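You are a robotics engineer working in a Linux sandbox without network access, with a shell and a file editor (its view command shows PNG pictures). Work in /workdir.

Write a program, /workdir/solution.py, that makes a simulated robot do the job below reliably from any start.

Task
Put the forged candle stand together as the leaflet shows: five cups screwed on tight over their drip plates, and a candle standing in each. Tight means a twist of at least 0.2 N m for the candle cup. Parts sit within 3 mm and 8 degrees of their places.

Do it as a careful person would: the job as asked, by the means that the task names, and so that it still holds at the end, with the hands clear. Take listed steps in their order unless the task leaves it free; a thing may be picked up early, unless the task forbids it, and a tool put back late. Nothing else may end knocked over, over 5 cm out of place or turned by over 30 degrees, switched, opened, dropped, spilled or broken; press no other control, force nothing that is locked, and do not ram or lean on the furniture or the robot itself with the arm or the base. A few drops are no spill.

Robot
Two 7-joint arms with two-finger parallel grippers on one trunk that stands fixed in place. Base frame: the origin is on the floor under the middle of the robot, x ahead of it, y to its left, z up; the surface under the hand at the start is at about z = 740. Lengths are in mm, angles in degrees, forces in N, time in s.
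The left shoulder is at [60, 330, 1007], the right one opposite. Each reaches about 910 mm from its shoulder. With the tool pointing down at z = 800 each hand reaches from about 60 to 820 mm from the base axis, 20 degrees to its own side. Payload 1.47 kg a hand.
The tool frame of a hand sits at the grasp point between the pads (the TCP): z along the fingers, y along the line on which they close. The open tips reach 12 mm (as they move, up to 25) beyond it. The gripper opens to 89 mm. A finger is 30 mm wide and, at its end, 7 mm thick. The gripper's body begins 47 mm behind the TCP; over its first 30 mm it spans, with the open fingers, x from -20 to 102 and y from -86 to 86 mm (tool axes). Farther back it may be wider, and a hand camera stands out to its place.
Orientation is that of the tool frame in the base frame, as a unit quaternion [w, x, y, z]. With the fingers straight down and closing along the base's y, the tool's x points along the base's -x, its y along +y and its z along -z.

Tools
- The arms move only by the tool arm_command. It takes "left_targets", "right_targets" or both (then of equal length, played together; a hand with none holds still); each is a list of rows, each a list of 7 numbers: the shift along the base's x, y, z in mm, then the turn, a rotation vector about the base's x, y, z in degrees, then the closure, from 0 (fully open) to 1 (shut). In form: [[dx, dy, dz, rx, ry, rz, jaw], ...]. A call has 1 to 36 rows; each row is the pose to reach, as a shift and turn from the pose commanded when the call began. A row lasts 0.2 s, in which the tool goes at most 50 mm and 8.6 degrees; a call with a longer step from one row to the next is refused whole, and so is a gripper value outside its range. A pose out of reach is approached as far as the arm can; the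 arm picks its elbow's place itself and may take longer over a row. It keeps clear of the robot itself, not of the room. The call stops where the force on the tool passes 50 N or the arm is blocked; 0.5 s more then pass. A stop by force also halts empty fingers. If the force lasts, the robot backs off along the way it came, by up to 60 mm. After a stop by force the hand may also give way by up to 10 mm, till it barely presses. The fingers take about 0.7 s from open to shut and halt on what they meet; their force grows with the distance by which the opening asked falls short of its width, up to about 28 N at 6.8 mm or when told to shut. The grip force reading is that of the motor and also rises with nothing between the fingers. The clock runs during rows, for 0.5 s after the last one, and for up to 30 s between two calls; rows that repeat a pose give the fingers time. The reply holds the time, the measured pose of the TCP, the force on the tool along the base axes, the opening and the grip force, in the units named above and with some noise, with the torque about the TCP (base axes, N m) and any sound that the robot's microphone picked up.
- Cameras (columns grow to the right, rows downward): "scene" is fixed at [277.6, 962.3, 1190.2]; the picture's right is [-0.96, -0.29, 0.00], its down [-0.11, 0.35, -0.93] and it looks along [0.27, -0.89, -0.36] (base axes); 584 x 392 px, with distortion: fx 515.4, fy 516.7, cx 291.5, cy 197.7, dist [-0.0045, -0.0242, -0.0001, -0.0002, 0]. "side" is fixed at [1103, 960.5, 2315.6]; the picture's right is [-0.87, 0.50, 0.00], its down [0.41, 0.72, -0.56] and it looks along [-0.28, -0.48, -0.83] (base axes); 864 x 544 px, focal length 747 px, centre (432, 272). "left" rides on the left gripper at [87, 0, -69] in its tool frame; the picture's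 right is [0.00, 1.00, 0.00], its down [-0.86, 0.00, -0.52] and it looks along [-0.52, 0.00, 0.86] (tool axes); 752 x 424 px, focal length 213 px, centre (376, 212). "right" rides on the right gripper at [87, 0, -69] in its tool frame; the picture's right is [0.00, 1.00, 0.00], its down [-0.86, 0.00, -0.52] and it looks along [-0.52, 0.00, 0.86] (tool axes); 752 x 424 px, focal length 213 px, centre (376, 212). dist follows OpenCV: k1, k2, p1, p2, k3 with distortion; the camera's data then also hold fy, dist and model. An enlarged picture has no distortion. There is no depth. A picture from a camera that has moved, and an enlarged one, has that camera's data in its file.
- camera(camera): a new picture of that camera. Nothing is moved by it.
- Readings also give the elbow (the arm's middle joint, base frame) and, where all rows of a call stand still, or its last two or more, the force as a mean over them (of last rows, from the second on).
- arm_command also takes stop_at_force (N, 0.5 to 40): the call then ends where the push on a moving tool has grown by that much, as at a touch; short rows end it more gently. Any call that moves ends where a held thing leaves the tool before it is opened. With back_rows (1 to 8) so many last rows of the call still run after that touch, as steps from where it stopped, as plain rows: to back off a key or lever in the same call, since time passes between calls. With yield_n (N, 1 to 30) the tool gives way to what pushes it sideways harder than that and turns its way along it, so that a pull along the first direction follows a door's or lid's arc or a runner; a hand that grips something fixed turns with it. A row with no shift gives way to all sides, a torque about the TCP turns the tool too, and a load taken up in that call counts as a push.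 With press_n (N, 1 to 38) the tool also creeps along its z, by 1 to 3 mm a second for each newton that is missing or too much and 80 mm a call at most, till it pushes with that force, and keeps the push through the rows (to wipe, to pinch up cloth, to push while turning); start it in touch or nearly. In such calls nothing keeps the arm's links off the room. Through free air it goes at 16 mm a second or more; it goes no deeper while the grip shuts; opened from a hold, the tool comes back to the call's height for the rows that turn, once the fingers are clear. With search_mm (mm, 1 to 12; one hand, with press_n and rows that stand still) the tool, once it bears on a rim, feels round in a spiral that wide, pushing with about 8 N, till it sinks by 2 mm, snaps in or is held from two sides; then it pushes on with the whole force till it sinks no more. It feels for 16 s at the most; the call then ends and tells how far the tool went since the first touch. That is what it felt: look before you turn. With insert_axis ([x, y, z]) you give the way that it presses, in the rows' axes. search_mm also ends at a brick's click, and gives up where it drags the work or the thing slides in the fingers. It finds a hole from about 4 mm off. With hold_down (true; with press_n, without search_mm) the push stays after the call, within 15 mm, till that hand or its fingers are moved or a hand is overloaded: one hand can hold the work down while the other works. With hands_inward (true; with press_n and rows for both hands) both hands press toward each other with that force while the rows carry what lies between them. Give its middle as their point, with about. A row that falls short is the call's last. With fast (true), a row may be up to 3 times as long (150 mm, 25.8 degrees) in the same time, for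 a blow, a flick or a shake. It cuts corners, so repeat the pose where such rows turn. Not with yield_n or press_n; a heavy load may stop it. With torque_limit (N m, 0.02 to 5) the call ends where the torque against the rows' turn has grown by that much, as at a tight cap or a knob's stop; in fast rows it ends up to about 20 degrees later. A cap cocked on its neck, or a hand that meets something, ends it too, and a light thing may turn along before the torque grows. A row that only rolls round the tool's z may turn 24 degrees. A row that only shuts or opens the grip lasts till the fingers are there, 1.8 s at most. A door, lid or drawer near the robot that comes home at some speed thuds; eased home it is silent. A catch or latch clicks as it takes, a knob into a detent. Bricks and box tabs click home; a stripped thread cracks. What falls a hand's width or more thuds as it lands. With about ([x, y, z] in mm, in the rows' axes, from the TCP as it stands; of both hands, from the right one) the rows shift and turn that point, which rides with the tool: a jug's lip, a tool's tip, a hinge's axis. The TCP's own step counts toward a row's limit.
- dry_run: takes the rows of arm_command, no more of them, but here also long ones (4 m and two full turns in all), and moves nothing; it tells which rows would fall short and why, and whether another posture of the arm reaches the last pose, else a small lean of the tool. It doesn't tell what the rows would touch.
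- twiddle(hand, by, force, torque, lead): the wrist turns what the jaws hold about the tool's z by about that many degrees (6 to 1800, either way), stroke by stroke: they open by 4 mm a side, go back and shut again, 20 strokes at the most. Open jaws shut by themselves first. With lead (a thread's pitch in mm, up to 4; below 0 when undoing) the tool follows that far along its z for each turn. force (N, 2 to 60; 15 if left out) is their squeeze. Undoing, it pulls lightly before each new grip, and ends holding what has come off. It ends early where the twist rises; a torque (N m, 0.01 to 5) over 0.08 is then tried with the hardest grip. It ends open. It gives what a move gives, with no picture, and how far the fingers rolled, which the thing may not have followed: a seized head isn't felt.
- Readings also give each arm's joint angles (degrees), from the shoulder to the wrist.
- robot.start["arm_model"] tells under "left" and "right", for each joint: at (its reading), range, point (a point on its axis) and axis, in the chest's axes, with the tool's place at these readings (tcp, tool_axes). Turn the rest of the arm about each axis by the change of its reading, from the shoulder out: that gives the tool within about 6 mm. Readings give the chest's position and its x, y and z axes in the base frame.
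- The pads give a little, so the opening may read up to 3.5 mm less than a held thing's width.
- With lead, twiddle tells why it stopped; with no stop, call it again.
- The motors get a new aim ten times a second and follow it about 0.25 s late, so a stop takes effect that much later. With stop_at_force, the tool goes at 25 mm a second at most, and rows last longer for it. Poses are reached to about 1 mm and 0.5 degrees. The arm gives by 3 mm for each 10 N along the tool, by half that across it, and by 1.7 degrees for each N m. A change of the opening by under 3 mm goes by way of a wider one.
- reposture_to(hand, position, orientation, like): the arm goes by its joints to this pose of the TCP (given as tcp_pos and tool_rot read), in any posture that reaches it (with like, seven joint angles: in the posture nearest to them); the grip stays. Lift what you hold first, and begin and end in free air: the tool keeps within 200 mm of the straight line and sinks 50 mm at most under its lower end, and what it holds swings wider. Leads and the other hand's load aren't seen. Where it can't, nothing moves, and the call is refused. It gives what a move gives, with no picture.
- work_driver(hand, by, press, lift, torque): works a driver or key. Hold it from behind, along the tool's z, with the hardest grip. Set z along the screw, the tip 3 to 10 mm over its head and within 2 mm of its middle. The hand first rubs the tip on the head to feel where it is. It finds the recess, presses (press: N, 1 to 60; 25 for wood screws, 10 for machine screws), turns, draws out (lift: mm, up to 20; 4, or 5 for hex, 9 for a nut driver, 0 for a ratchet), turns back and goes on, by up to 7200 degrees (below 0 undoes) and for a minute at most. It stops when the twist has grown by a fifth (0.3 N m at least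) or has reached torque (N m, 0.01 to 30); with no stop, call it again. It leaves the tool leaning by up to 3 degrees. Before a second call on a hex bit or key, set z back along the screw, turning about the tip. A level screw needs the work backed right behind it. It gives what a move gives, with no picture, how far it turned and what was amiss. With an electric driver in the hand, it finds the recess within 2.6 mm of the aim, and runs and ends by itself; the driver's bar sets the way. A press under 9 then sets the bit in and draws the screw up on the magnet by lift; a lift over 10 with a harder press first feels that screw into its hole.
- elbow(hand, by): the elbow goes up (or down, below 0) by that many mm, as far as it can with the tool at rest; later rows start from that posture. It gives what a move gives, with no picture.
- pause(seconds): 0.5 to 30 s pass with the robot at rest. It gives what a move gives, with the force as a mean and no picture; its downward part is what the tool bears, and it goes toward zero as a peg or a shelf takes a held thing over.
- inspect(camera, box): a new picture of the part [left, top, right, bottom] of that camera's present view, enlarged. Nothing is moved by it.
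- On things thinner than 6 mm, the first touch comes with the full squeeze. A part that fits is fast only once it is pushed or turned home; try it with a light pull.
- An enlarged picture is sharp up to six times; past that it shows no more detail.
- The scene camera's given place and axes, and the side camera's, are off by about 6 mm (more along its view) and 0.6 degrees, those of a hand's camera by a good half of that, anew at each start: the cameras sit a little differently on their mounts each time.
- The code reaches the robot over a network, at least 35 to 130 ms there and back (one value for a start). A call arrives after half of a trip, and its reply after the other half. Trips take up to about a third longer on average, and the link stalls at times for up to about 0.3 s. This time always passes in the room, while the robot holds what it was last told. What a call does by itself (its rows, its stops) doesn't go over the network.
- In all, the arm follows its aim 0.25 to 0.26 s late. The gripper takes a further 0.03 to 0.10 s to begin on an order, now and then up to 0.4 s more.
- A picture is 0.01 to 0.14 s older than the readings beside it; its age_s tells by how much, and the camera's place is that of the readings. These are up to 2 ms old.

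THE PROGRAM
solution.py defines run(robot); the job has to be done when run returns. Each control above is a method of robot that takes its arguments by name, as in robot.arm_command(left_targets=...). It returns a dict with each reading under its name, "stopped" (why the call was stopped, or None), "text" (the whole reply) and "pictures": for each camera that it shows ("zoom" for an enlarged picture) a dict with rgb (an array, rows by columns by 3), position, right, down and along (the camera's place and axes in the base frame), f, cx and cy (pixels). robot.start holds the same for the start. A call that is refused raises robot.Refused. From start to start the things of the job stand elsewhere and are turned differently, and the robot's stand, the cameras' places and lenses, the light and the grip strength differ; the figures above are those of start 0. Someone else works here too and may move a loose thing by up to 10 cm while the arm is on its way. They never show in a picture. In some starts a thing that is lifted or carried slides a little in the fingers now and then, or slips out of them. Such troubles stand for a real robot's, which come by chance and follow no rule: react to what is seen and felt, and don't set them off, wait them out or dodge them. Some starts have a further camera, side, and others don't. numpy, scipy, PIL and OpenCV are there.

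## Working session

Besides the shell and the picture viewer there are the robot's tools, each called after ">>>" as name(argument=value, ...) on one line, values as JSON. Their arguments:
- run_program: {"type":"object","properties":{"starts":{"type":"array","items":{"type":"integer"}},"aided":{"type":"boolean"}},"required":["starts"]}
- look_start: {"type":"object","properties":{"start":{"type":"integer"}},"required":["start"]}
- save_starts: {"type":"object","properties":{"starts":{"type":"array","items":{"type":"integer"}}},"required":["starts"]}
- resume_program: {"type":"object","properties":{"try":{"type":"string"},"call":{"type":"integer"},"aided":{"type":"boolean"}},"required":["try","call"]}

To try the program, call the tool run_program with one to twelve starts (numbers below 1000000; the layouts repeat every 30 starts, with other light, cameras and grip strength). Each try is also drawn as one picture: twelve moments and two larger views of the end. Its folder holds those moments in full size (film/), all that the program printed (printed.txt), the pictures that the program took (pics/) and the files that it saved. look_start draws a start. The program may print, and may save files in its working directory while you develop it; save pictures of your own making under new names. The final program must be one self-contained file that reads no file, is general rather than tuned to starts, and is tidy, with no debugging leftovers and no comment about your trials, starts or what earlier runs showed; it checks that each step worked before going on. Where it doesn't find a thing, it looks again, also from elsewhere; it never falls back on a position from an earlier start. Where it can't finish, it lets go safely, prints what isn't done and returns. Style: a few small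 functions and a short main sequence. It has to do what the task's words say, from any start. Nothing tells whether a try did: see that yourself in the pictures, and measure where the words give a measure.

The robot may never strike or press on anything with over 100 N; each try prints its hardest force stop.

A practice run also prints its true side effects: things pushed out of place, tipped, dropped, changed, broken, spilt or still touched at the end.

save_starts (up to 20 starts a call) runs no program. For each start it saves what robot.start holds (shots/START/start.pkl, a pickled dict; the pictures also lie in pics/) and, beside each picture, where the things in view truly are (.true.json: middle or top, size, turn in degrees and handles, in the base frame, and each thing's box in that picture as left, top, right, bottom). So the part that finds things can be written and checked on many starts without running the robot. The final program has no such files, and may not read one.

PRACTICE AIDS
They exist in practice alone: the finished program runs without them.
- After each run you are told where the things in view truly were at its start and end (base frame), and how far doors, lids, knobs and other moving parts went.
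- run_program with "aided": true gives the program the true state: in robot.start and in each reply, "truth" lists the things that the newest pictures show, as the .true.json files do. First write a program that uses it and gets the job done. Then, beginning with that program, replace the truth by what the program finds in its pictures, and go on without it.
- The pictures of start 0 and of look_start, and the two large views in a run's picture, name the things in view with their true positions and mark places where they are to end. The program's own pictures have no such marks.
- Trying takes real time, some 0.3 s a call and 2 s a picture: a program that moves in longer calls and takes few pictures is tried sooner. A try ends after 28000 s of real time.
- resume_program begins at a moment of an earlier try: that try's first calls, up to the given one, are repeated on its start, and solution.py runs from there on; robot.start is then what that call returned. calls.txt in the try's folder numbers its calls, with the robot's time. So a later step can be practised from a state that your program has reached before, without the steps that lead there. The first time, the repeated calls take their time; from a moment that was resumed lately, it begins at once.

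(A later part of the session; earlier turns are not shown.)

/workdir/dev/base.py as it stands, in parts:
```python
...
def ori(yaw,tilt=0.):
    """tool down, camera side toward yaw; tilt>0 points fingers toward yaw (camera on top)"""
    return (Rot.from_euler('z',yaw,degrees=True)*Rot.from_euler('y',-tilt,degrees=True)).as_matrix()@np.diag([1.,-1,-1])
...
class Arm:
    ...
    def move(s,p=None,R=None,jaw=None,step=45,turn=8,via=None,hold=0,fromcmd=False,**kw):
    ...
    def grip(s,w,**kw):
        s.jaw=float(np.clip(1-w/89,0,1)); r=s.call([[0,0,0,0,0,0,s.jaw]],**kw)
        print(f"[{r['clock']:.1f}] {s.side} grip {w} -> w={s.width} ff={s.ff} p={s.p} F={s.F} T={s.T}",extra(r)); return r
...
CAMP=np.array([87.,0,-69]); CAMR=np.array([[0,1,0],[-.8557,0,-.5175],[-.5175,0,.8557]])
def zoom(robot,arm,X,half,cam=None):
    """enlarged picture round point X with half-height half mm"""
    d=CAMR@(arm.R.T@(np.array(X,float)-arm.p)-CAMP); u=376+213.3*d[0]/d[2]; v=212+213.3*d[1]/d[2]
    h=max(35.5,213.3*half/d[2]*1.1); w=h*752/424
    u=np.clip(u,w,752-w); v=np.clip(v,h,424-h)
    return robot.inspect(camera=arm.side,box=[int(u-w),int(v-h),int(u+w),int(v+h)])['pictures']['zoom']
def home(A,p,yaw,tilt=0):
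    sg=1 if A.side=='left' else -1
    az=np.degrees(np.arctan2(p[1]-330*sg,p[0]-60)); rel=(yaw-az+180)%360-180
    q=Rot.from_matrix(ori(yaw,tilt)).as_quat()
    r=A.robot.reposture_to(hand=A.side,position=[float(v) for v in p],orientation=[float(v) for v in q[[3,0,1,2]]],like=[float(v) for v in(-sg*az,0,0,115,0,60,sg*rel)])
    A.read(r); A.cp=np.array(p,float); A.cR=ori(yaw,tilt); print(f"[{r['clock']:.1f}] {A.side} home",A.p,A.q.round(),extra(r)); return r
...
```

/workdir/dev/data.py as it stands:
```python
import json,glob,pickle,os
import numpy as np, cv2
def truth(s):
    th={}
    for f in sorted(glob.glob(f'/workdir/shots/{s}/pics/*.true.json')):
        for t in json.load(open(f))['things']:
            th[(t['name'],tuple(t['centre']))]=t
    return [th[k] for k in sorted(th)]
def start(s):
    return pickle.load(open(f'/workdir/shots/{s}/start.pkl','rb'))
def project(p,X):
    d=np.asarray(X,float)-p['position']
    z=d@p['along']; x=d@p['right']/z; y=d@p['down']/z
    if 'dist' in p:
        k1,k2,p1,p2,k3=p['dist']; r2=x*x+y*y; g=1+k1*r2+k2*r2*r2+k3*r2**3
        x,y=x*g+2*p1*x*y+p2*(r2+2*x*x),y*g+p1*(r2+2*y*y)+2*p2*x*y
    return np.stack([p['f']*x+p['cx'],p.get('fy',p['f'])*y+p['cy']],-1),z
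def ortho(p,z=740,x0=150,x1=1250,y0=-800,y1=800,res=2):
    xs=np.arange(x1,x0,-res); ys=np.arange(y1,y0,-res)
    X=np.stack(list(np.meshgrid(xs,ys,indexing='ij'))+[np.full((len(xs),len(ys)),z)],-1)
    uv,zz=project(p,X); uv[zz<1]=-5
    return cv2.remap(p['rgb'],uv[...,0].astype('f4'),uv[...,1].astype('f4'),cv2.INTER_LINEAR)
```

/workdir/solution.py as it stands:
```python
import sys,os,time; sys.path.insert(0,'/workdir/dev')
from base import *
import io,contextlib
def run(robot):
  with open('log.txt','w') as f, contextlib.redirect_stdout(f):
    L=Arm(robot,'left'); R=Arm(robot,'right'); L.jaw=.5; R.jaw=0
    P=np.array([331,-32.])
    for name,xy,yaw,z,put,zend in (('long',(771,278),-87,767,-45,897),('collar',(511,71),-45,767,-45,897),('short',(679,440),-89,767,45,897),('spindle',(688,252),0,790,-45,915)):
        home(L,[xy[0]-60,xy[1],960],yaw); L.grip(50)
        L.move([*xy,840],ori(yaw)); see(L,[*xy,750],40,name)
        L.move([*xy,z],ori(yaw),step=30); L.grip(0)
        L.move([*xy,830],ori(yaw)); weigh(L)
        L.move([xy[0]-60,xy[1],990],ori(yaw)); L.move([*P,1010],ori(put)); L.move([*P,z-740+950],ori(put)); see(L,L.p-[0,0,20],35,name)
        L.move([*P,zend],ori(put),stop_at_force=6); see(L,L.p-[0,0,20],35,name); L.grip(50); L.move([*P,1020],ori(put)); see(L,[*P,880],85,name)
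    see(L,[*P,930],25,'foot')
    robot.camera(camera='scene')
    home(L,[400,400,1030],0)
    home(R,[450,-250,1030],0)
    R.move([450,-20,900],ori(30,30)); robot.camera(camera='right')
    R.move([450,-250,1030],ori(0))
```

View /tmp/m.png

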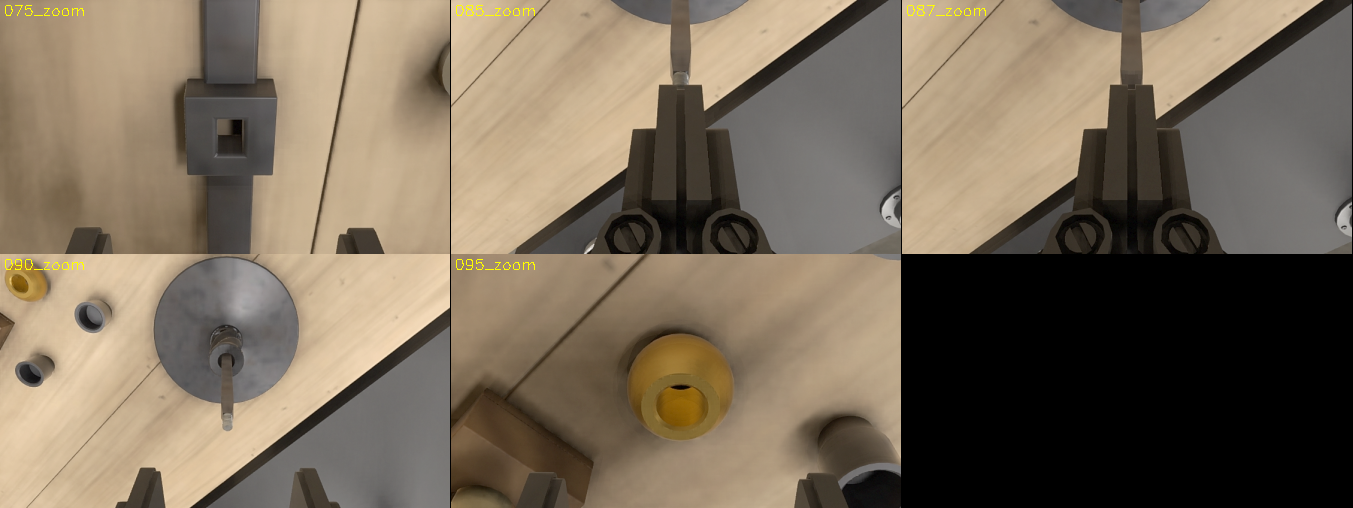

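```bash
cd /workdir; cat > /tmp/t.py <<'E'
import sys; sys.path.insert(0,'/workdir/dev')
from data import *
for s in range(30):
    T=truth(s); o=[]
    for n in('foot','sleeve','long','collar','short','spindle'):
        t=[x for x in T if n in x['name']]
        o.append('%s(%4d,%4d%s)'%(n[:2],*t[0]['centre'][:2],(',%4d'%t[0]['yaw']) if n in('foot','long','short') else '') if t else n[:2]+'?')
    P=np.array([x['centre'][:2] for x in T if 'plate' in x['name']]); C=np.array([x['centre'][:2] for x in T if x['name']=='candle'])
    print('%2d'%s,*o,'pl',P.mean(0).round().astype(int),'ca',C.mean(0).round().astype(int),'side' in start(s)['pictures'])
E
python3 /tmp/t.py
```

```text
 0 fo( 687,   2, -68) sl( 898, 204) lo( 771, 278, -87) co( 511,  71) sh( 679, 440,  91) sp( 688, 252) pl [ 658 -258] ca [525 265] True
 1 fo( 791, 110,-178) sl( 498,  43) lo( 937, 344, -43) co( 604, 325) sh( 740, 350, -91) sp( 639, 199) pl [ 729 -280] ca [450 284] True
 2 fo( 652, 157,  94) sl( 674, 590) lo( 902, 215,-152) co( 611, 312) sh( 687, 453, -92) sp( 487, 239) pl [ 723 -128] ca [510 464] True
 3 fo( 687, 111,  35) sl( 599, 603) lo( 886, 373, -17) co( 537, 508) sh( 899, 193, -62) sp( 700, 306) pl [ 702 -146] ca [412 336] True
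 4 fo( 653, 112,-164) sl( 646, 412) lo( 765, 380, -89) co( 395, 363) sh( 706, 438, -89) sp( 821, 253) pl [ 702 -175] ca [543 395] True
 5 fo( 676,   1, 144) sl( 503, -44) lo( 866, 119,  97) co( 459, 340) sh( 676, 259,  58) sp( 687, 403) pl [ 734 -272] ca [525 320] True
 6 fo( 754,  64,-180) sl( 768, 248) lo( 822, 335, 180) co( 584,  85) sh( 647, 490,  89) sp( 445, 348) pl [ 666 -159] ca [523 332] True
 7 fo( 586,  27, 167) sl( 744,  49) lo( 826, 263,  91) co( 610, 189) sh( 659, 374, 119) sp( 593, 504) pl [ 582 -235] ca [418 247] True
 8 fo( 704, -42,  18) sl( 536, -39) lo( 698, 418, -97) co( 512,  80) sh( 814, 180, -76) sp( 647, 226) pl [ 710 -296] ca [479 303] True
 9 fo( 737, -33, -91) sl( 703, 152) lo( 814, 260, 115) co( 522, -73) sh( 563, 339,-110) sp( 664, 331) pl [ 616 -290] ca [427 218] True
10 fo( 440, 169,   9) sl( 840, 432) lo( 773, 442, -94) co( 670,  36) sh( 686, 407,  77) sp( 587, 465) pl [ 722 -140] ca [500 428] True
11 fo( 454, -36,-153) sl( 761,  64) lo( 814, 277,-101) co( 477, 160) sh( 680, 327,-106) sp( 493, 394) pl [ 644 -302] ca [565 269] True
12 fo( 700,  20,-143) sl( 521, 225) lo( 759, 311, -93) co( 533,  48) sh( 704, 365, -89) sp( 884, 140) pl [ 642 -253] ca [399 208] True
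13 fo( 647, 151, -87) sl( 451, 295) lo( 696, 588,  80) co( 448, 521) sh( 793, 125,  83) sp( 729, 366) pl [ 718 -170] ca [558 403] True
14 fo( 684,  -4, 176) sl( 524, 128) lo( 715, 236, 103) co( 762, 432) sh( 910, 363,-115) sp( 341, 174) pl [ 708 -232] ca [525 320] True
15 fo( 680,  -9,  71) sl( 559, 189) lo( 718, 352,  12) co( 747, 186) sh( 707, 485,-170) sp( 889, 151) pl [ 744 -272] ca [462 273] True
16 fo( 502, 154,-175) sl( 572, -26) lo( 705, 429,  88) co( 678, 203) sh( 819, 201, -97) sp( 545, 393) pl [ 687 -140] ca [471 421] True
17 fo( 622,  75, -87) sl( 672,-122) lo( 905, 206,  57) co( 754, 229) sh( 658, 372,  -9) sp( 784, 296) pl [ 718 -277] ca [455 245] True
18 fo( 686, 176, -80) sl( 670, 339) lo( 807, 431, -63) co( 694, 470) sh( 451, 489,-100) sp( 484, 216) pl [687 -61] ca [574 455] True
19 fo( 739, -21, -79) sl( 511,  47) lo( 850, 117,-179) co( 731, 219) sh( 768, 439,  62) sp( 640, 513) pl [ 719 -278] ca [529 268] True
20 fo( 801, 124, -81) sl( 436,  87) lo( 938, 307, 158) co( 381, 131) sh( 617, 364,  80) sp( 670, 197) pl [ 704 -273] ca [514 303] True
21 fo( 628,  19, 163) sl( 783, 186) lo( 890, 301, 109) co( 483,  58) sh( 673, 396,  80) sp( 832,  95) pl [ 684 -247] ca [485 286] True
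22 fo( 628,  50, 137) sl( 586, 528) lo( 748, 352, -91) co( 909, 209) sh( 692, 327, -87) sp( 403, 348) pl [ 638 -207] ca [554 337] True
23 fo( 510,-155, -12) sl( 759, 232) lo( 873, -12,-154) co( 418, 349) sh( 687, 235,  89) sp( 705,   7) pl [ 701 -367] ca [419 161] True
24 fo( 701, -93, 120) sl( 590, 340) lo( 900, 106, 114) co( 619, 124) sh( 661, 307,-102) sp( 366, 222) pl [ 700 -367] ca [505 168] True
25 fo( 611,   6,  82) sl( 839, 266) lo( 864,  96, -54) co( 766, 271) sh( 705, 281, -90) sp( 610, 314) pl [ 720 -246] ca [517 303] True
26 fo( 723,  71,-175) sl( 631,-111) lo( 932, 311, 131) co( 591,  14) sh( 727, 299,-101) sp( 420, 363) pl [ 753 -272] ca [596 363] True
27 fo( 708,  38, -74) sl( 569,  86) lo( 770, 357, -86) co( 858, 190) sh( 585, 278,-119) sp( 635, 501) pl [ 700 -237] ca [434 213] True
28 fo( 616, -55, 177) sl( 552, 107) lo( 838, 258, -79) co( 544, 370) sh( 693, 435,-125) sp( 737,  64) pl [ 706 -333] ca [417 190] True
29 fo( 722,  -5,-171) sl( 515, 392) lo( 762, 368, -97) co( 580, 103) sh( 686, 327, -82) sp( 872, 388) pl [ 691 -239] ca [605 380] True
```

```bash
cd /workdir; cat runs/008_start1/solution.py; cat runs/008_start1/calls.txt | head -50; cat > /tmp/t.py <<'E'
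import pickle,cv2,numpy as np
S=pickle.load(open('/workdir/runs/008_start1/survey.pkl','rb'))
print(S.keys(),S['left'][0].keys())
ims=[cv2.resize(p['rgb'][...,::-1],None,fx=.5,fy=.5,interpolation=cv2.INTER_AREA) for s in('left','right') for p in S[s]]
cv2.imwrite('/tmp/m.png',np.vstack([np.hstack(ims[i:i+4]) for i in range(0,16,4)]))
E
python3 /tmp/t.py
```

```text
import sys,os,time; sys.path.insert(0,'/workdir/dev')
from base import *
def run(robot):
    L=Arm(robot,'left'); R=Arm(robot,'right')
    out={'left':[], 'right':[], 'truth':robot.start.get('truth'),'start':robot.start['pictures']}
    R.move([330,-560,1060],ori(-180))
    for A,sg in((L,1),(R,-1)):
        for (x,y,z,yaw,tilt) in ((480,330,1000,180,0),(520,300,1000,90,0),(520,520,1020,25,31),(700,340,1020,0,40),(660,100,1020,-20,35),(450,100,1000,-30,20),(520,260,1000,-100,0),(480,330,1000,0,0)):
            A.move([x,y*sg,z],ori(yaw*sg,tilt),via=(sg if yaw==90 else None)) if yaw!=90 else A.move([x,y*sg,z],ori(-90*sg,tilt))
            if yaw==90: A.move([x,y*sg,z],ori(0,tilt)); A.move([x,y*sg,z],ori(90*sg,tilt))
            p=robot.camera(camera=A.side)['pictures'][A.side]; p['tcp']=A.p; p['R']=A.R; p['width']=A.width; out[A.side].append(p)
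        out[A.side+'_zoom']=robot.inspect(camera=A.side,box=[226,235,526,404])['pictures']['zoom']
        A.move([330,560*sg,1060],ori(40*sg))
    pickle.dump(out,open('survey.pkl','wb'))
1 3.2 s arm_command
2 5.7 s arm_command
3 5.8 s camera
4 9.5 s arm_command
5 12.5 s arm_command
6 15.5 s arm_command
7 15.6 s camera
8 17.9 s arm_command
9 18.0 s camera
10 19.8 s arm_command
11 19.9 s camera
12 21.7 s arm_command
13 21.8 s camera
14 23.4 s arm_command
15 23.4 s camera
16 26.0 s arm_command
17 26.1 s camera
18 29.3 s arm_command
19 29.4 s camera
20 29.4 s inspect
21 31.5 s arm_command
22 34.3 s arm_command
23 34.4 s camera
24 37.3 s arm_command
25 41.1 s arm_command
26 44.0 s arm_command
27 44.1 s camera
28 46.5 s arm_command
29 46.6 s camera
30 48.4 s arm_command
31 48.5 s camera
32 50.3 s arm_command
33 50.3 s camera
34 52.1 s arm_command
35 52.2 s camera
36 54.8 s arm_command
37 54.8 s camera
38 58.0 s arm_command
39 58.1 s camera
40 58.2 s inspect
41 60.4 s arm_command
dict_keys(['left', 'right', 'truth', 'start', 'left_zoom', 'right_zoom']) dict_keys(['position', 'right', 'down', 'along', 'f', 'cx', 'cy', 'age_s', 'rgb', 'tcp', 'R', 'width'])
```

View /tmp/m.png

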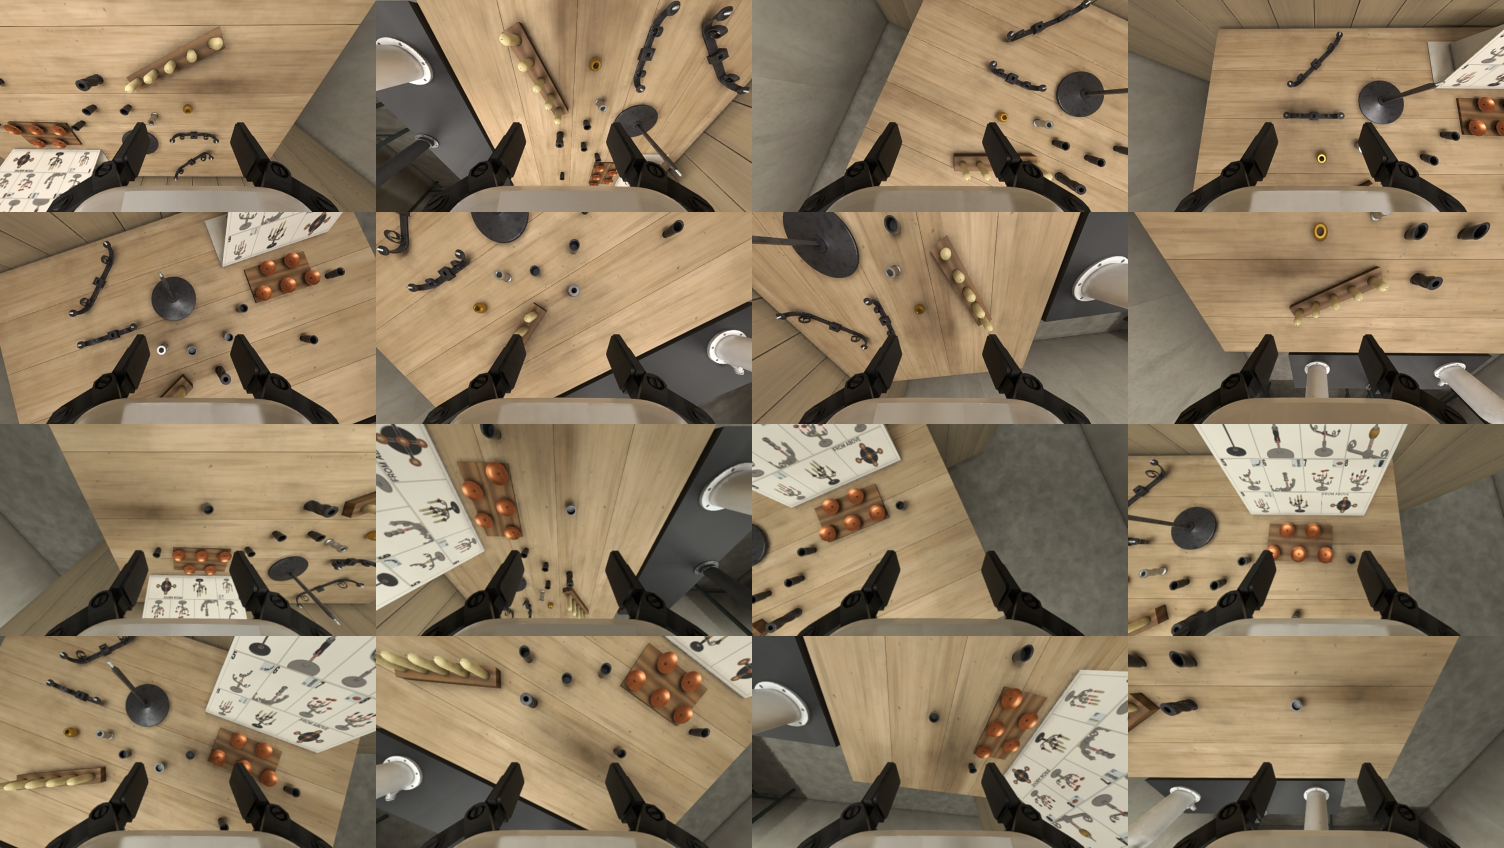

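```bash
cd /workdir; cat > dev/view.py <<'E'
import numpy as np, cv2
from scipy.spatial.transform import Rotation as Rot
TABLE=740.
class View:
    def __init__(s,pic,mount=np.zeros(6)):
        s.rgb,s.f=pic['rgb'],pic['f']; s.mid=np.array([pic['cx'],pic['cy']])-.5
        s.given=np.array(pic['position'],float),np.array([pic['right'],pic['down'],pic['along']],float).T
        s.mount(mount)
    def mount(s,m):
        c,A=s.given; s.c=c+A@m[:3]; s.A=A@Rot.from_rotvec(m[3:6]/200).as_matrix()
    def pixel(s,X):
        d=(X-s.c)@s.A
        return (d[...,:2]/np.maximum(d[...,2:],1)*s.f+s.mid).astype('f4')
    def ray(s,uv):
        uv=np.asarray(uv,float); d=np.concatenate([(uv-s.mid)/s.f,np.ones(uv.shape[:-1]+(1,))],-1)@s.A.T
        return d/np.linalg.norm(d,axis=-1,keepdims=True)
    def at(s,uv,z):
        d=s.ray(uv); return s.c+d*((z-s.c[2])/d[...,2:])
def wood(v):
    l=np.log(cv2.GaussianBlur(v.rgb.astype('f4'),(0,0),0.8)+4)
    ref=np.median(l[40:230:4,200:550:4].reshape(-1,3),0); d=l-ref
    ok=(abs(d[...,0]-d[...,2])<.16)&(abs(d[...,0]-d[...,1])<.07)&(abs(d[...,1])<.6)
    ok=cv2.morphologyEx(ok.astype('u1'),cv2.MORPH_CLOSE,np.ones((3,3)))
    ok[365:]=0
    return cv2.erode(ok,np.ones((9,9)),borderValue=0)
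def calibrate(views,sg,verbose=False,res=1.5):
    X=np.stack(np.meshgrid(np.arange(230,900,res),np.arange(-400,400,res)+200*sg,[TABLE],indexing='ij'),-1)[:,:,0]
    grey=[np.log(v.rgb.astype('f4').mean(2)+4) for v in views]; bare=[wood(v).astype('f4') for v in views]
    m=np.zeros(7)
    for blur in (4,4,3,2,2,1.2,1.2,1.2,1.2):
        rows,ws=[],[]
        for v,g,w in zip(views,grey,bare):
            v.mount(m); P=X+[0,0,m[6]]; uv=v.pixel(P); d=(P-v.c)[::3,::3]
            w=cv2.remap(w,uv,None,0); o=cv2.remap(g,uv,None,1)*w
            a,b=(cv2.GaussianBlur(o,(0,0),s)/(cv2.GaussianBlur(w,(0,0),s)+1e-4) for s in(blur,2.5*blur))
            gx,gy=(t[::3,::3]/res for t in np.gradient(a-b))
            g3=np.dstack([gx,gy,-(gx*d[...,0]+gy*d[...,1])/d[...,2]])
            rows.append(np.dstack([(a-b)[::3,::3],-g3@v.A,-np.cross(d,g3)@v.A/200,g3[...,2]]))
            ws.append(w[::3,::3]*(np.linalg.norm(d,axis=2)<520))
        rows,ws=np.array(rows),np.array(ws)[...,None]
        rows=(rows-(rows*ws).sum(0)/(ws.sum(0)+1e-6))[(ws*(ws.sum(0)>1))[...,0]>0]
        r,J=rows[:,0],rows[:,1:]; sc=3*np.median(abs(r)); w=1/(1+(r/sc)**2)
        m=m-1.5*np.linalg.solve(J.T@(J*w[:,None]),J.T@(w*r))
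        if verbose: print(blur,m.round(2),round(sc,4),len(r))
    for v in views: v.mount(m)
    return m
if __name__=='__main__':
    import glob,pickle,time
    for f in sorted(glob.glob('/workdir/runs/008*/survey.pkl')):
        S=pickle.load(open(f,'rb'))
        for side,sg in(('left',1),('right',-1)):
            t=time.time(); m=calibrate([View(p) for p in S[side]],sg,True); print(side,m.round(2),time.time()-t)
E
python3 dev/view.py
```

```text
4 [-1.11  3.09  0.99 -0.84 -1.28 -0.07  0.22] 0.0178 73139
4 [-1.02  3.16  0.57 -1.17 -1.43 -0.06  0.81] 0.0105 73444
3 [-1.14  3.28  0.8  -1.14 -1.35  0.01  0.58] 0.0082 73577
2 [-1.09  3.48  1.01 -1.02 -1.35  0.07  0.17] 0.0062 73567
2 [-1.06  3.46  1.02 -1.02 -1.37  0.07  0.1 ] 0.0061 73541
1.2 [-1.01  3.61  0.95 -0.96 -1.39  0.07  0.01] 0.0045 73532
1.2 [-0.99  3.6   0.94 -0.96 -1.4   0.07 -0.02] 0.0045 73519
1.2 [-0.98  3.59  0.93 -0.96 -1.4   0.07 -0.04] 0.0045 73509
1.2 [-0.98  3.59  0.93 -0.96 -1.4   0.07 -0.04] 0.0045 73504
left [-0.98  3.59  0.93 -0.96 -1.4   0.07 -0.04] 3.3335440158843994
4 [ 0.01  1.69  2.79  1.97 -1.09 -1.42 -1.89] 0.0122 59954
4 [-0.98  0.94  2.14  1.27 -0.5  -1.28 -0.47] 0.0093 60120
3 [-0.83  1.07  2.09  1.26 -0.56 -1.31 -0.3 ] 0.0072 60099
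2 [-0.92  1.1   2.26  1.31 -0.52 -1.21 -0.47] 0.0054 60112
2 [-0.89  1.07  2.32  1.32 -0.54 -1.19 -0.56] 0.0053 60102
1.2 [-1.15  1.16  2.23  1.31 -0.4  -1.2  -0.34] 0.004 60095
1.2 [-1.22  1.26  2.08  1.3  -0.35 -1.26 -0.1 ] 0.004 60092
1.2 [-1.26  1.35  1.96  1.3  -0.33 -1.3   0.09] 0.0041 60080
1.2 [-1.28  1.41  1.85  1.3  -0.31 -1.34  0.24] 0.0041 60075
right [-1.28  1.41  1.85  1.3  -0.31 -1.34  0.24] 3.7784948348999023
4 [ 2.24  0.48 -0.04 -0.36  1.15  1.21  0.85] 0.0163 73137
4 [ 3.3   1.01 -0.82 -0.39  1.25  2.01  2.07] 0.0109 73521
3 [ 3.79  0.93 -0.54 -0.39  1.03  2.04  1.51] 0.0079 73670
2 [ 3.91  0.8  -0.14 -0.38  1.    2.1   0.76] 0.006 73668
2 [ 3.96  0.71 -0.03 -0.39  0.99  2.11  0.49] 0.0059 73615
1.2 [ 4.09  0.72  0.03 -0.37  0.95  2.12  0.3 ] 0.0045 73601
1.2 [ 4.14  0.69  0.06 -0.37  0.93  2.12  0.21] 0.0045 73587
1.2 [ 4.16  0.67  0.07 -0.37  0.92  2.12  0.16] 0.0045 73586
1.2 [ 4.17  0.66  0.08 -0.38  0.92  2.12  0.14] 0.0045 73581
left [ 4.17  0.66  0.08 -0.38  0.92  2.12  0.14] 3.37760591506958
4 [ 2.49 -0.27  5.32 -0.03  0.13 -1.13 -3.29] 0.0122 64361
4 [ 2.85  0.5   4.12 -0.05 -0.   -1.58 -1.16] 0.0088 64467
3 [ 2.69  0.93  3.91 -0.01  0.12 -1.69 -0.36] 0.007 64458
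2 [ 2.76  1.22  3.7   0.01  0.12 -1.79  0.15] 0.0052 64482
2 [ 2.79  1.27  3.61 -0.01  0.12 -1.81  0.38] 0.0052 64496
1.2 [ 2.88  1.5   3.54  0.11  0.08 -1.83  0.37] 0.0039 64489
1.2 [ 2.89  1.52  3.54  0.13  0.08 -1.83  0.34] 0.0039 64511
1.2 [ 2.89  1.52  3.55  0.13  0.08 -1.83  0.31] 0.0039 64506
1.2 [ 2.88  1.51  3.55  0.13  0.08 -1.83  0.3 ] 0.0039 64498
right [ 2.88  1.51  3.55  0.13  0.08 -1.83  0.3 ] 3.3037467002868652
```

```bash
cd /workdir; cat > /tmp/t.py <<'E'
import sys; sys.path.insert(0,'/workdir/dev')
from data import *
s=16
S=start(s); p=S['pictures']['side']
o=ortho(p,755,150,1150,-650,750,1.4)
for x in range(200,1101,100):
    r=int((1150-x)/1.4); cv2.line(o,(0,r),(2000,r),(0,255,255),1); cv2.putText(o,str(x),(2,r-2),0,.4,(0,255,255))
for y in range(-600,701,100):
    c=int((750-y)/1.4); cv2.line(o,(c,0),(c,2000),(0,255,255),1); cv2.putText(o,str(y),(c+2,12),0,.4,(0,255,255))
cv2.imwrite('/tmp/m.png',o[...,::-1])
for t in truth(s): print(t['name'],t['centre'],t['yaw'])
E
python3 /tmp/t.py
```

```text
brass collar [678.0, 203.0, 753.0] 124.0
bright spindle [545.0, 393.0, 763.0] 78.0
candle [470.0, 477.0, 791.0] -89.0
candle [470.0, 533.0, 791.0] -89.0
candle [471.0, 421.0, 791.0] -89.0
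candle [472.0, 309.0, 791.0] -89.0
candle [472.0, 365.0, 791.0] -89.0
candle stand foot [502.0, 154.0, 840.0] -175.0
drip plate [655.0, -230.0, 760.0] -90.0
drip plate [655.0, -140.0, 760.0] -90.0
drip plate [655.0, -50.0, 760.0] -90.0
drip plate [735.0, -185.0, 760.0] -90.0
drip plate [735.0, -95.0, 760.0] -90.0
long scrolled arm [705.0, 429.0, 768.0] 88.0
short scrolled arm [819.0, 201.0, 765.0] -97.0
twisted sleeve [572.0, -26.0, 771.0] -172.0
```

View /tmp/m.png

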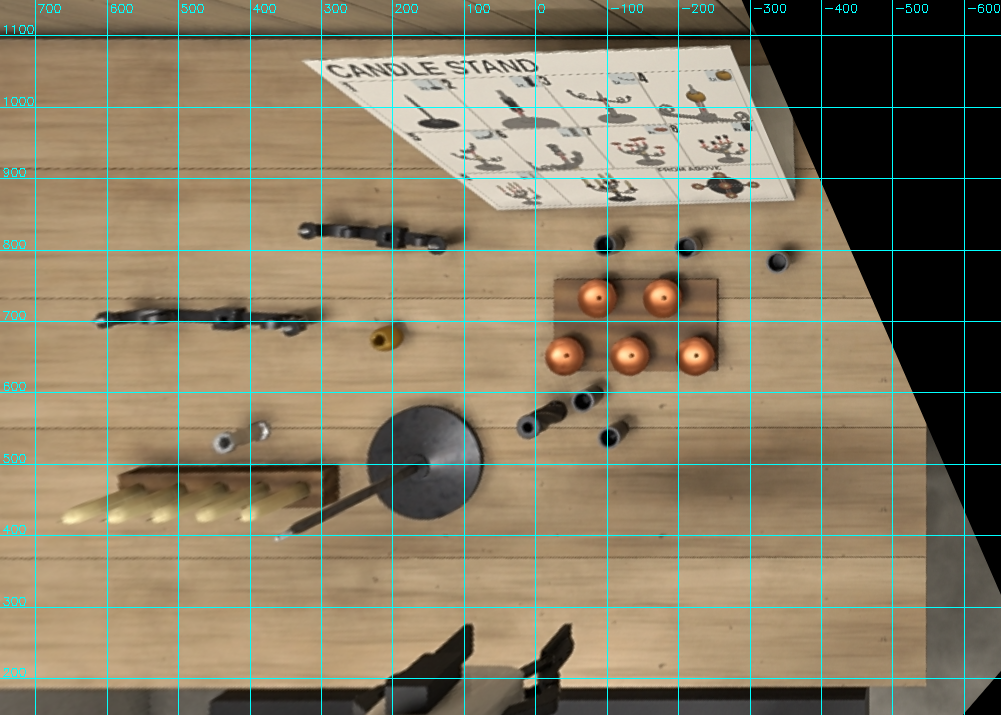

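```bash
cd /workdir; cat > solution.py <<'E'
import sys,os,time; sys.path.insert(0,'/workdir/dev')
from base import *
import io,contextlib
def run(robot):
  with open('log.txt','w') as f, contextlib.redirect_stdout(f):
    L=Arm(robot,'left'); R=Arm(robot,'right')
    out={'left':[], 'right':[], 'truth':robot.start.get('truth'),'start':robot.start['pictures'],'shots':[]}
    def shot(A,X,half,name):
        p=zoom(robot,A,X,half); p['side']=A.side; p['name']=name; p['tcp']=A.p; p['R']=A.R; out['shots'].append(p)
    def look(A,X,d,yaw,tilt,half,name):
        Q=ori(yaw,tilt); p=np.array(X,float)-Q@(CAMP+CAMR[2]*d)
        A.move(p,Q,hold=1); shot(A,X,half,name)
    try:
      home(R,[330,-560,1060],-40)
      for A,sg in((L,1),(R,-1)):
        home(A,[480,480*sg,1000],90*sg,15)
        for (x,y,z,yaw,tilt) in ((480,480,1000,90,15),(700,500,1000,20,35),(760,250,1000,0,40),(620,40,1000,-40,25),(400,60,1000,-80,10),(380,330,1000,0,30)):
            A.move([x,y*sg,z],ori(yaw*sg,tilt),jaw=0,hold=1)
            p=robot.camera(camera=A.side)['pictures'][A.side]; p['tcp']=A.p; p['R']=A.R; p['width']=A.width; out[A.side].append(p)
        A.move([330,560*sg,1060],ori(40*sg))
      # post
      home(L,[502,200,1040],5)
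      for yaw in (5,50,95,-40,-85):
          if yaw==-40: L.move([502,154,1010],ori(5))
          look(L,[502,154,925],150,yaw,0,24,'post')
          if yaw in(5,95):
              shot(L,[502,154,755],90,'foot')
              L.move([502,154,905],ori(yaw)); L.grip(0); L.grip(89); L.move([502,154,990],ori(yaw))
      for yaw in (5,95):
          L.move([502,154,1010],ori(yaw,-35))
          look(L,[502,154,925],165,yaw,-40,24,'postside'); shot(L,[502,154,760],60,'footside')
      L.move([520,200,1040],ori(0)); home(L,[640,230,1040],10)
      for tilt in (25,-25): look(L,[678,203,753],160,10,tilt,24,'collar')
      L.move([640,330,1000],ori(0))
      for tilt in (20,-25): look(L,[545,393,763],200,0,tilt,30,'spindle')
      L.move([520,420,1000],ori(0))
      for tilt in (20,-30): look(L,[470,533,800],190,0,tilt,55,'candle'); shot(L,[470,421,760],150,'rack')
      L.move([640,429,1000],ori(0))
      for tilt in (31,-25):
          look(L,[705,429,760],200,-2,tilt,30,'longhub'); shot(L,[705,429,760],90,'long'); shot(L,[709,530,770],35,'longend'); shot(L,[701,320,770],35,'longend')
      look(L,[709,550,780],150,88,10,25,'longend'); look(L,[709,550,780],150,-2,10,25,'longend')
      L.move([680,300,1020],ori(0,30))
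      look(L,[819,201,760],200,-7,31,30,'shorthub'); shot(L,[819,201,760],70,'short'); shot(L,[829,285,770],30,'shortend')
      L.move([600,400,1040],ori(0,10)); home(L,[350,450,1050],60)
      home(R,[560,-150,1000],-30)
      for yaw,tilt in ((-60,25),(-60,-25)): look(R,[572,-26,775],190,yaw,tilt,40,'sleeve')
      R.move([540,-150,900],ori(-60,0))
      for yaw,tilt in ((-90,31),(-90,0),(-90,-30)): look(R,[545,-113,757],165,yaw,tilt,24,'cup')
      R.move([600,-230,900],ori(-60,0))
      for yaw,tilt in ((0,31),(0,0),(-90,0),(-90,-40)): look(R,[655,-230,760],160,yaw,tilt,32,'plate')
      shot(R,[655,-140,750],50,'plate2'); shot(R,[695,-140,750],120,'board')
      R.move([600,-250,1000],ori(0))
    finally: pickle.dump(out,open('survey.pkl','wb'))
E
```

```text
(no output)
```

>>> run_program(starts=[16], aided=true)

```text
start 16: the program ran to its end; ended at 148 s after 123 calls; force stops 0; side effects: none; picture: runs/012_start16/film.png
truly, at the start (base frame, mm): candle stand foot middle [502.0, 154.0, 840.0], turned -175.0 degrees; twisted sleeve middle [572.0, -26.0, 771.0], turned -172.0 degrees; long scrolled arm middle [705.0, 429.0, 768.0], turned 88.0 degrees; brass collar middle [678.0, 203.0, 753.0], turned 124.0 degrees; short scrolled arm middle [819.0, 201.0, 765.0], turned -97.0 degrees; bright spindle middle [545.0, 393.0, 763.0], turned 78.0 degrees; drip plate middle [655.0, -50.0, 760.0], turned -90.0 degrees; candle middle [470.0, 533.0, 791.0], turned -89.0 degrees; drip plate middle [655.0, -140.0, 760.0], turned -90.0 degrees; candle middle [470.0, 477.0, 791.0], turned -89.0 degrees; drip plate middle [655.0, -230.0, 760.0], turned -90.0 degrees; candle middle [471.0, 421.0, 791.0], turned -89.0 degrees; drip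 plate middle [735.0, -95.0, 760.0], turned -90.0 degrees; candle middle [472.0, 365.0, 791.0], turned -89.0 degrees; drip plate middle [735.0, -185.0, 760.0], turned -90.0 degrees; candle middle [472.0, 309.0, 791.0], turned -89.0 degrees
truly, at the end (base frame, mm): candle stand foot middle [502.0, 154.0, 840.0], turned -175.0 degrees; twisted sleeve middle [572.0, -26.0, 771.0], turned -172.0 degrees; long scrolled arm middle [705.0, 429.0, 768.0], turned 88.0 degrees; brass collar middle [678.0, 203.0, 753.0], turned 124.0 degrees; short scrolled arm middle [819.0, 201.0, 765.0], turned -97.0 degrees; bright spindle middle [545.0, 393.0, 763.0], turned 78.0 degrees; drip plate middle [655.0, -50.0, 760.0], turned -90.0 degrees; candle middle [470.0, 533.0, 791.0], turned -89.0 degrees; drip plate middle [655.0, -140.0, 760.0], turned -90.0 degrees; candle middle [470.0, 477.0, 791.0], turned -89.0 degrees; drip plate middle [655.0, -230.0, 760.0], turned -90.0 degrees; candle middle [471.0, 421.0, 791.0], turned -89.0 degrees; drip plate middle [735.0, -95.0, 760.0], turned -90.0 degrees; candle middle [472.0, 365.0, 791.0], turned -89.0 degrees; drip plate middle [735.0, -185.0, 760.0], turned -90.0 degrees; candle middle [472.0, 309.0, 791.0], turned -89.0 degrees
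```

```bash
cd /workdir; grep -E "grip|reach|stop=[^N]" runs/012_start16/log.txt | cut -c1-200; cat > /tmp/t.py <<'E'
import sys; sys.path.insert(0,'/workdir/dev')
from view import *
import pickle
S=pickle.load(open('/workdir/runs/012_start16/survey.pkl','rb'))
M={}
for side,sg in(('left',1),('right',-1)):
    M[side]=calibrate([View(p) for p in [S['start'][side]]+S[side]],sg,False); print(M[side].round(2))
pickle.dump(M,open('/tmp/M16.pkl','wb'))
def mont(ims,cols,sc,f):
    ims=[cv2.resize(i,None,fx=sc,fy=sc,interpolation=cv2.INTER_AREA) for i in ims]
    while len(ims)%cols: ims.append(ims[0]*0)
    cv2.imwrite(f,np.vstack([np.hstack(ims[i:i+cols]) for i in range(0,len(ims),cols)])[...,::-1])
ims=[]
for k,p in enumerate(S['shots']):
    im=(255*(p['rgb']/255.)**.7).astype('u1'); im=cv2.resize(im,(752,424)); cv2.putText(im,f"{k} {p['name']}",(5,30),0,1,(255,255,0),2); ims.append(im)
print(len(ims))
mont(ims[:20],4,.55,'/tmp/m.png'); mont(ims[20:],4,.55,'/tmp/m2.png')
E
python3 /tmp/t.py
```

```text
[50.0] left grip 0 -> w=8.1 ff=27.6 p=[506.4 154.8 907.1] F=[-0.3  3.5  1.4] T=[ 0.08  0.14 -0.03] 
[51.3] left grip 89 -> w=88.9 ff=0.1 p=[506.5 153.9 907. ] F=[ 0.1 -0.1  0.6] T=[0.01 0.04 0.01] 
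[58.9] left grip 0 -> w=12.0 ff=27.6 p=[502.1 153.9 904.4] F=[ 7.3 -0.8 -0.3] T=[-0.06 -0.04  0.01] 
[60.7] left grip 89 -> w=88.6 ff=0.0 p=[502.1 153.9 904.3] F=[ 0.8  0.  -0.4] T=[-0.01  0.01  0.02] 
[85.9] left move n=7 to [702.5 207.3 816.3] err [-9.22  0.48  0.78] [ 1.36 -6.75 -0.16] w=88.6 ff=0.0 F=[ 0.2  0.8 -0.7] T=[0.   0.   0.02] q=[  8.  76.   6.  19.   0. 102.  20.] stop=None left hand o
[104.2] left move n=8 to [763.1 427.  845.6] err [-28.98   0.53   3.  ] [ -0.52 -16.73  -0.09] w=88.6 ff=0.1 F=[ 0.1  0.2 -1.3] T=[-0.03  0.    0.02] q=[ -6.  68.  -6.  29.   4.  91. -11.] stop=None l
[-1.38  2.31  3.25  0.02 -0.05  0.54  0.46]
[-2.63  4.53  2.2   0.35  1.46  0.02  0.06]
43
```

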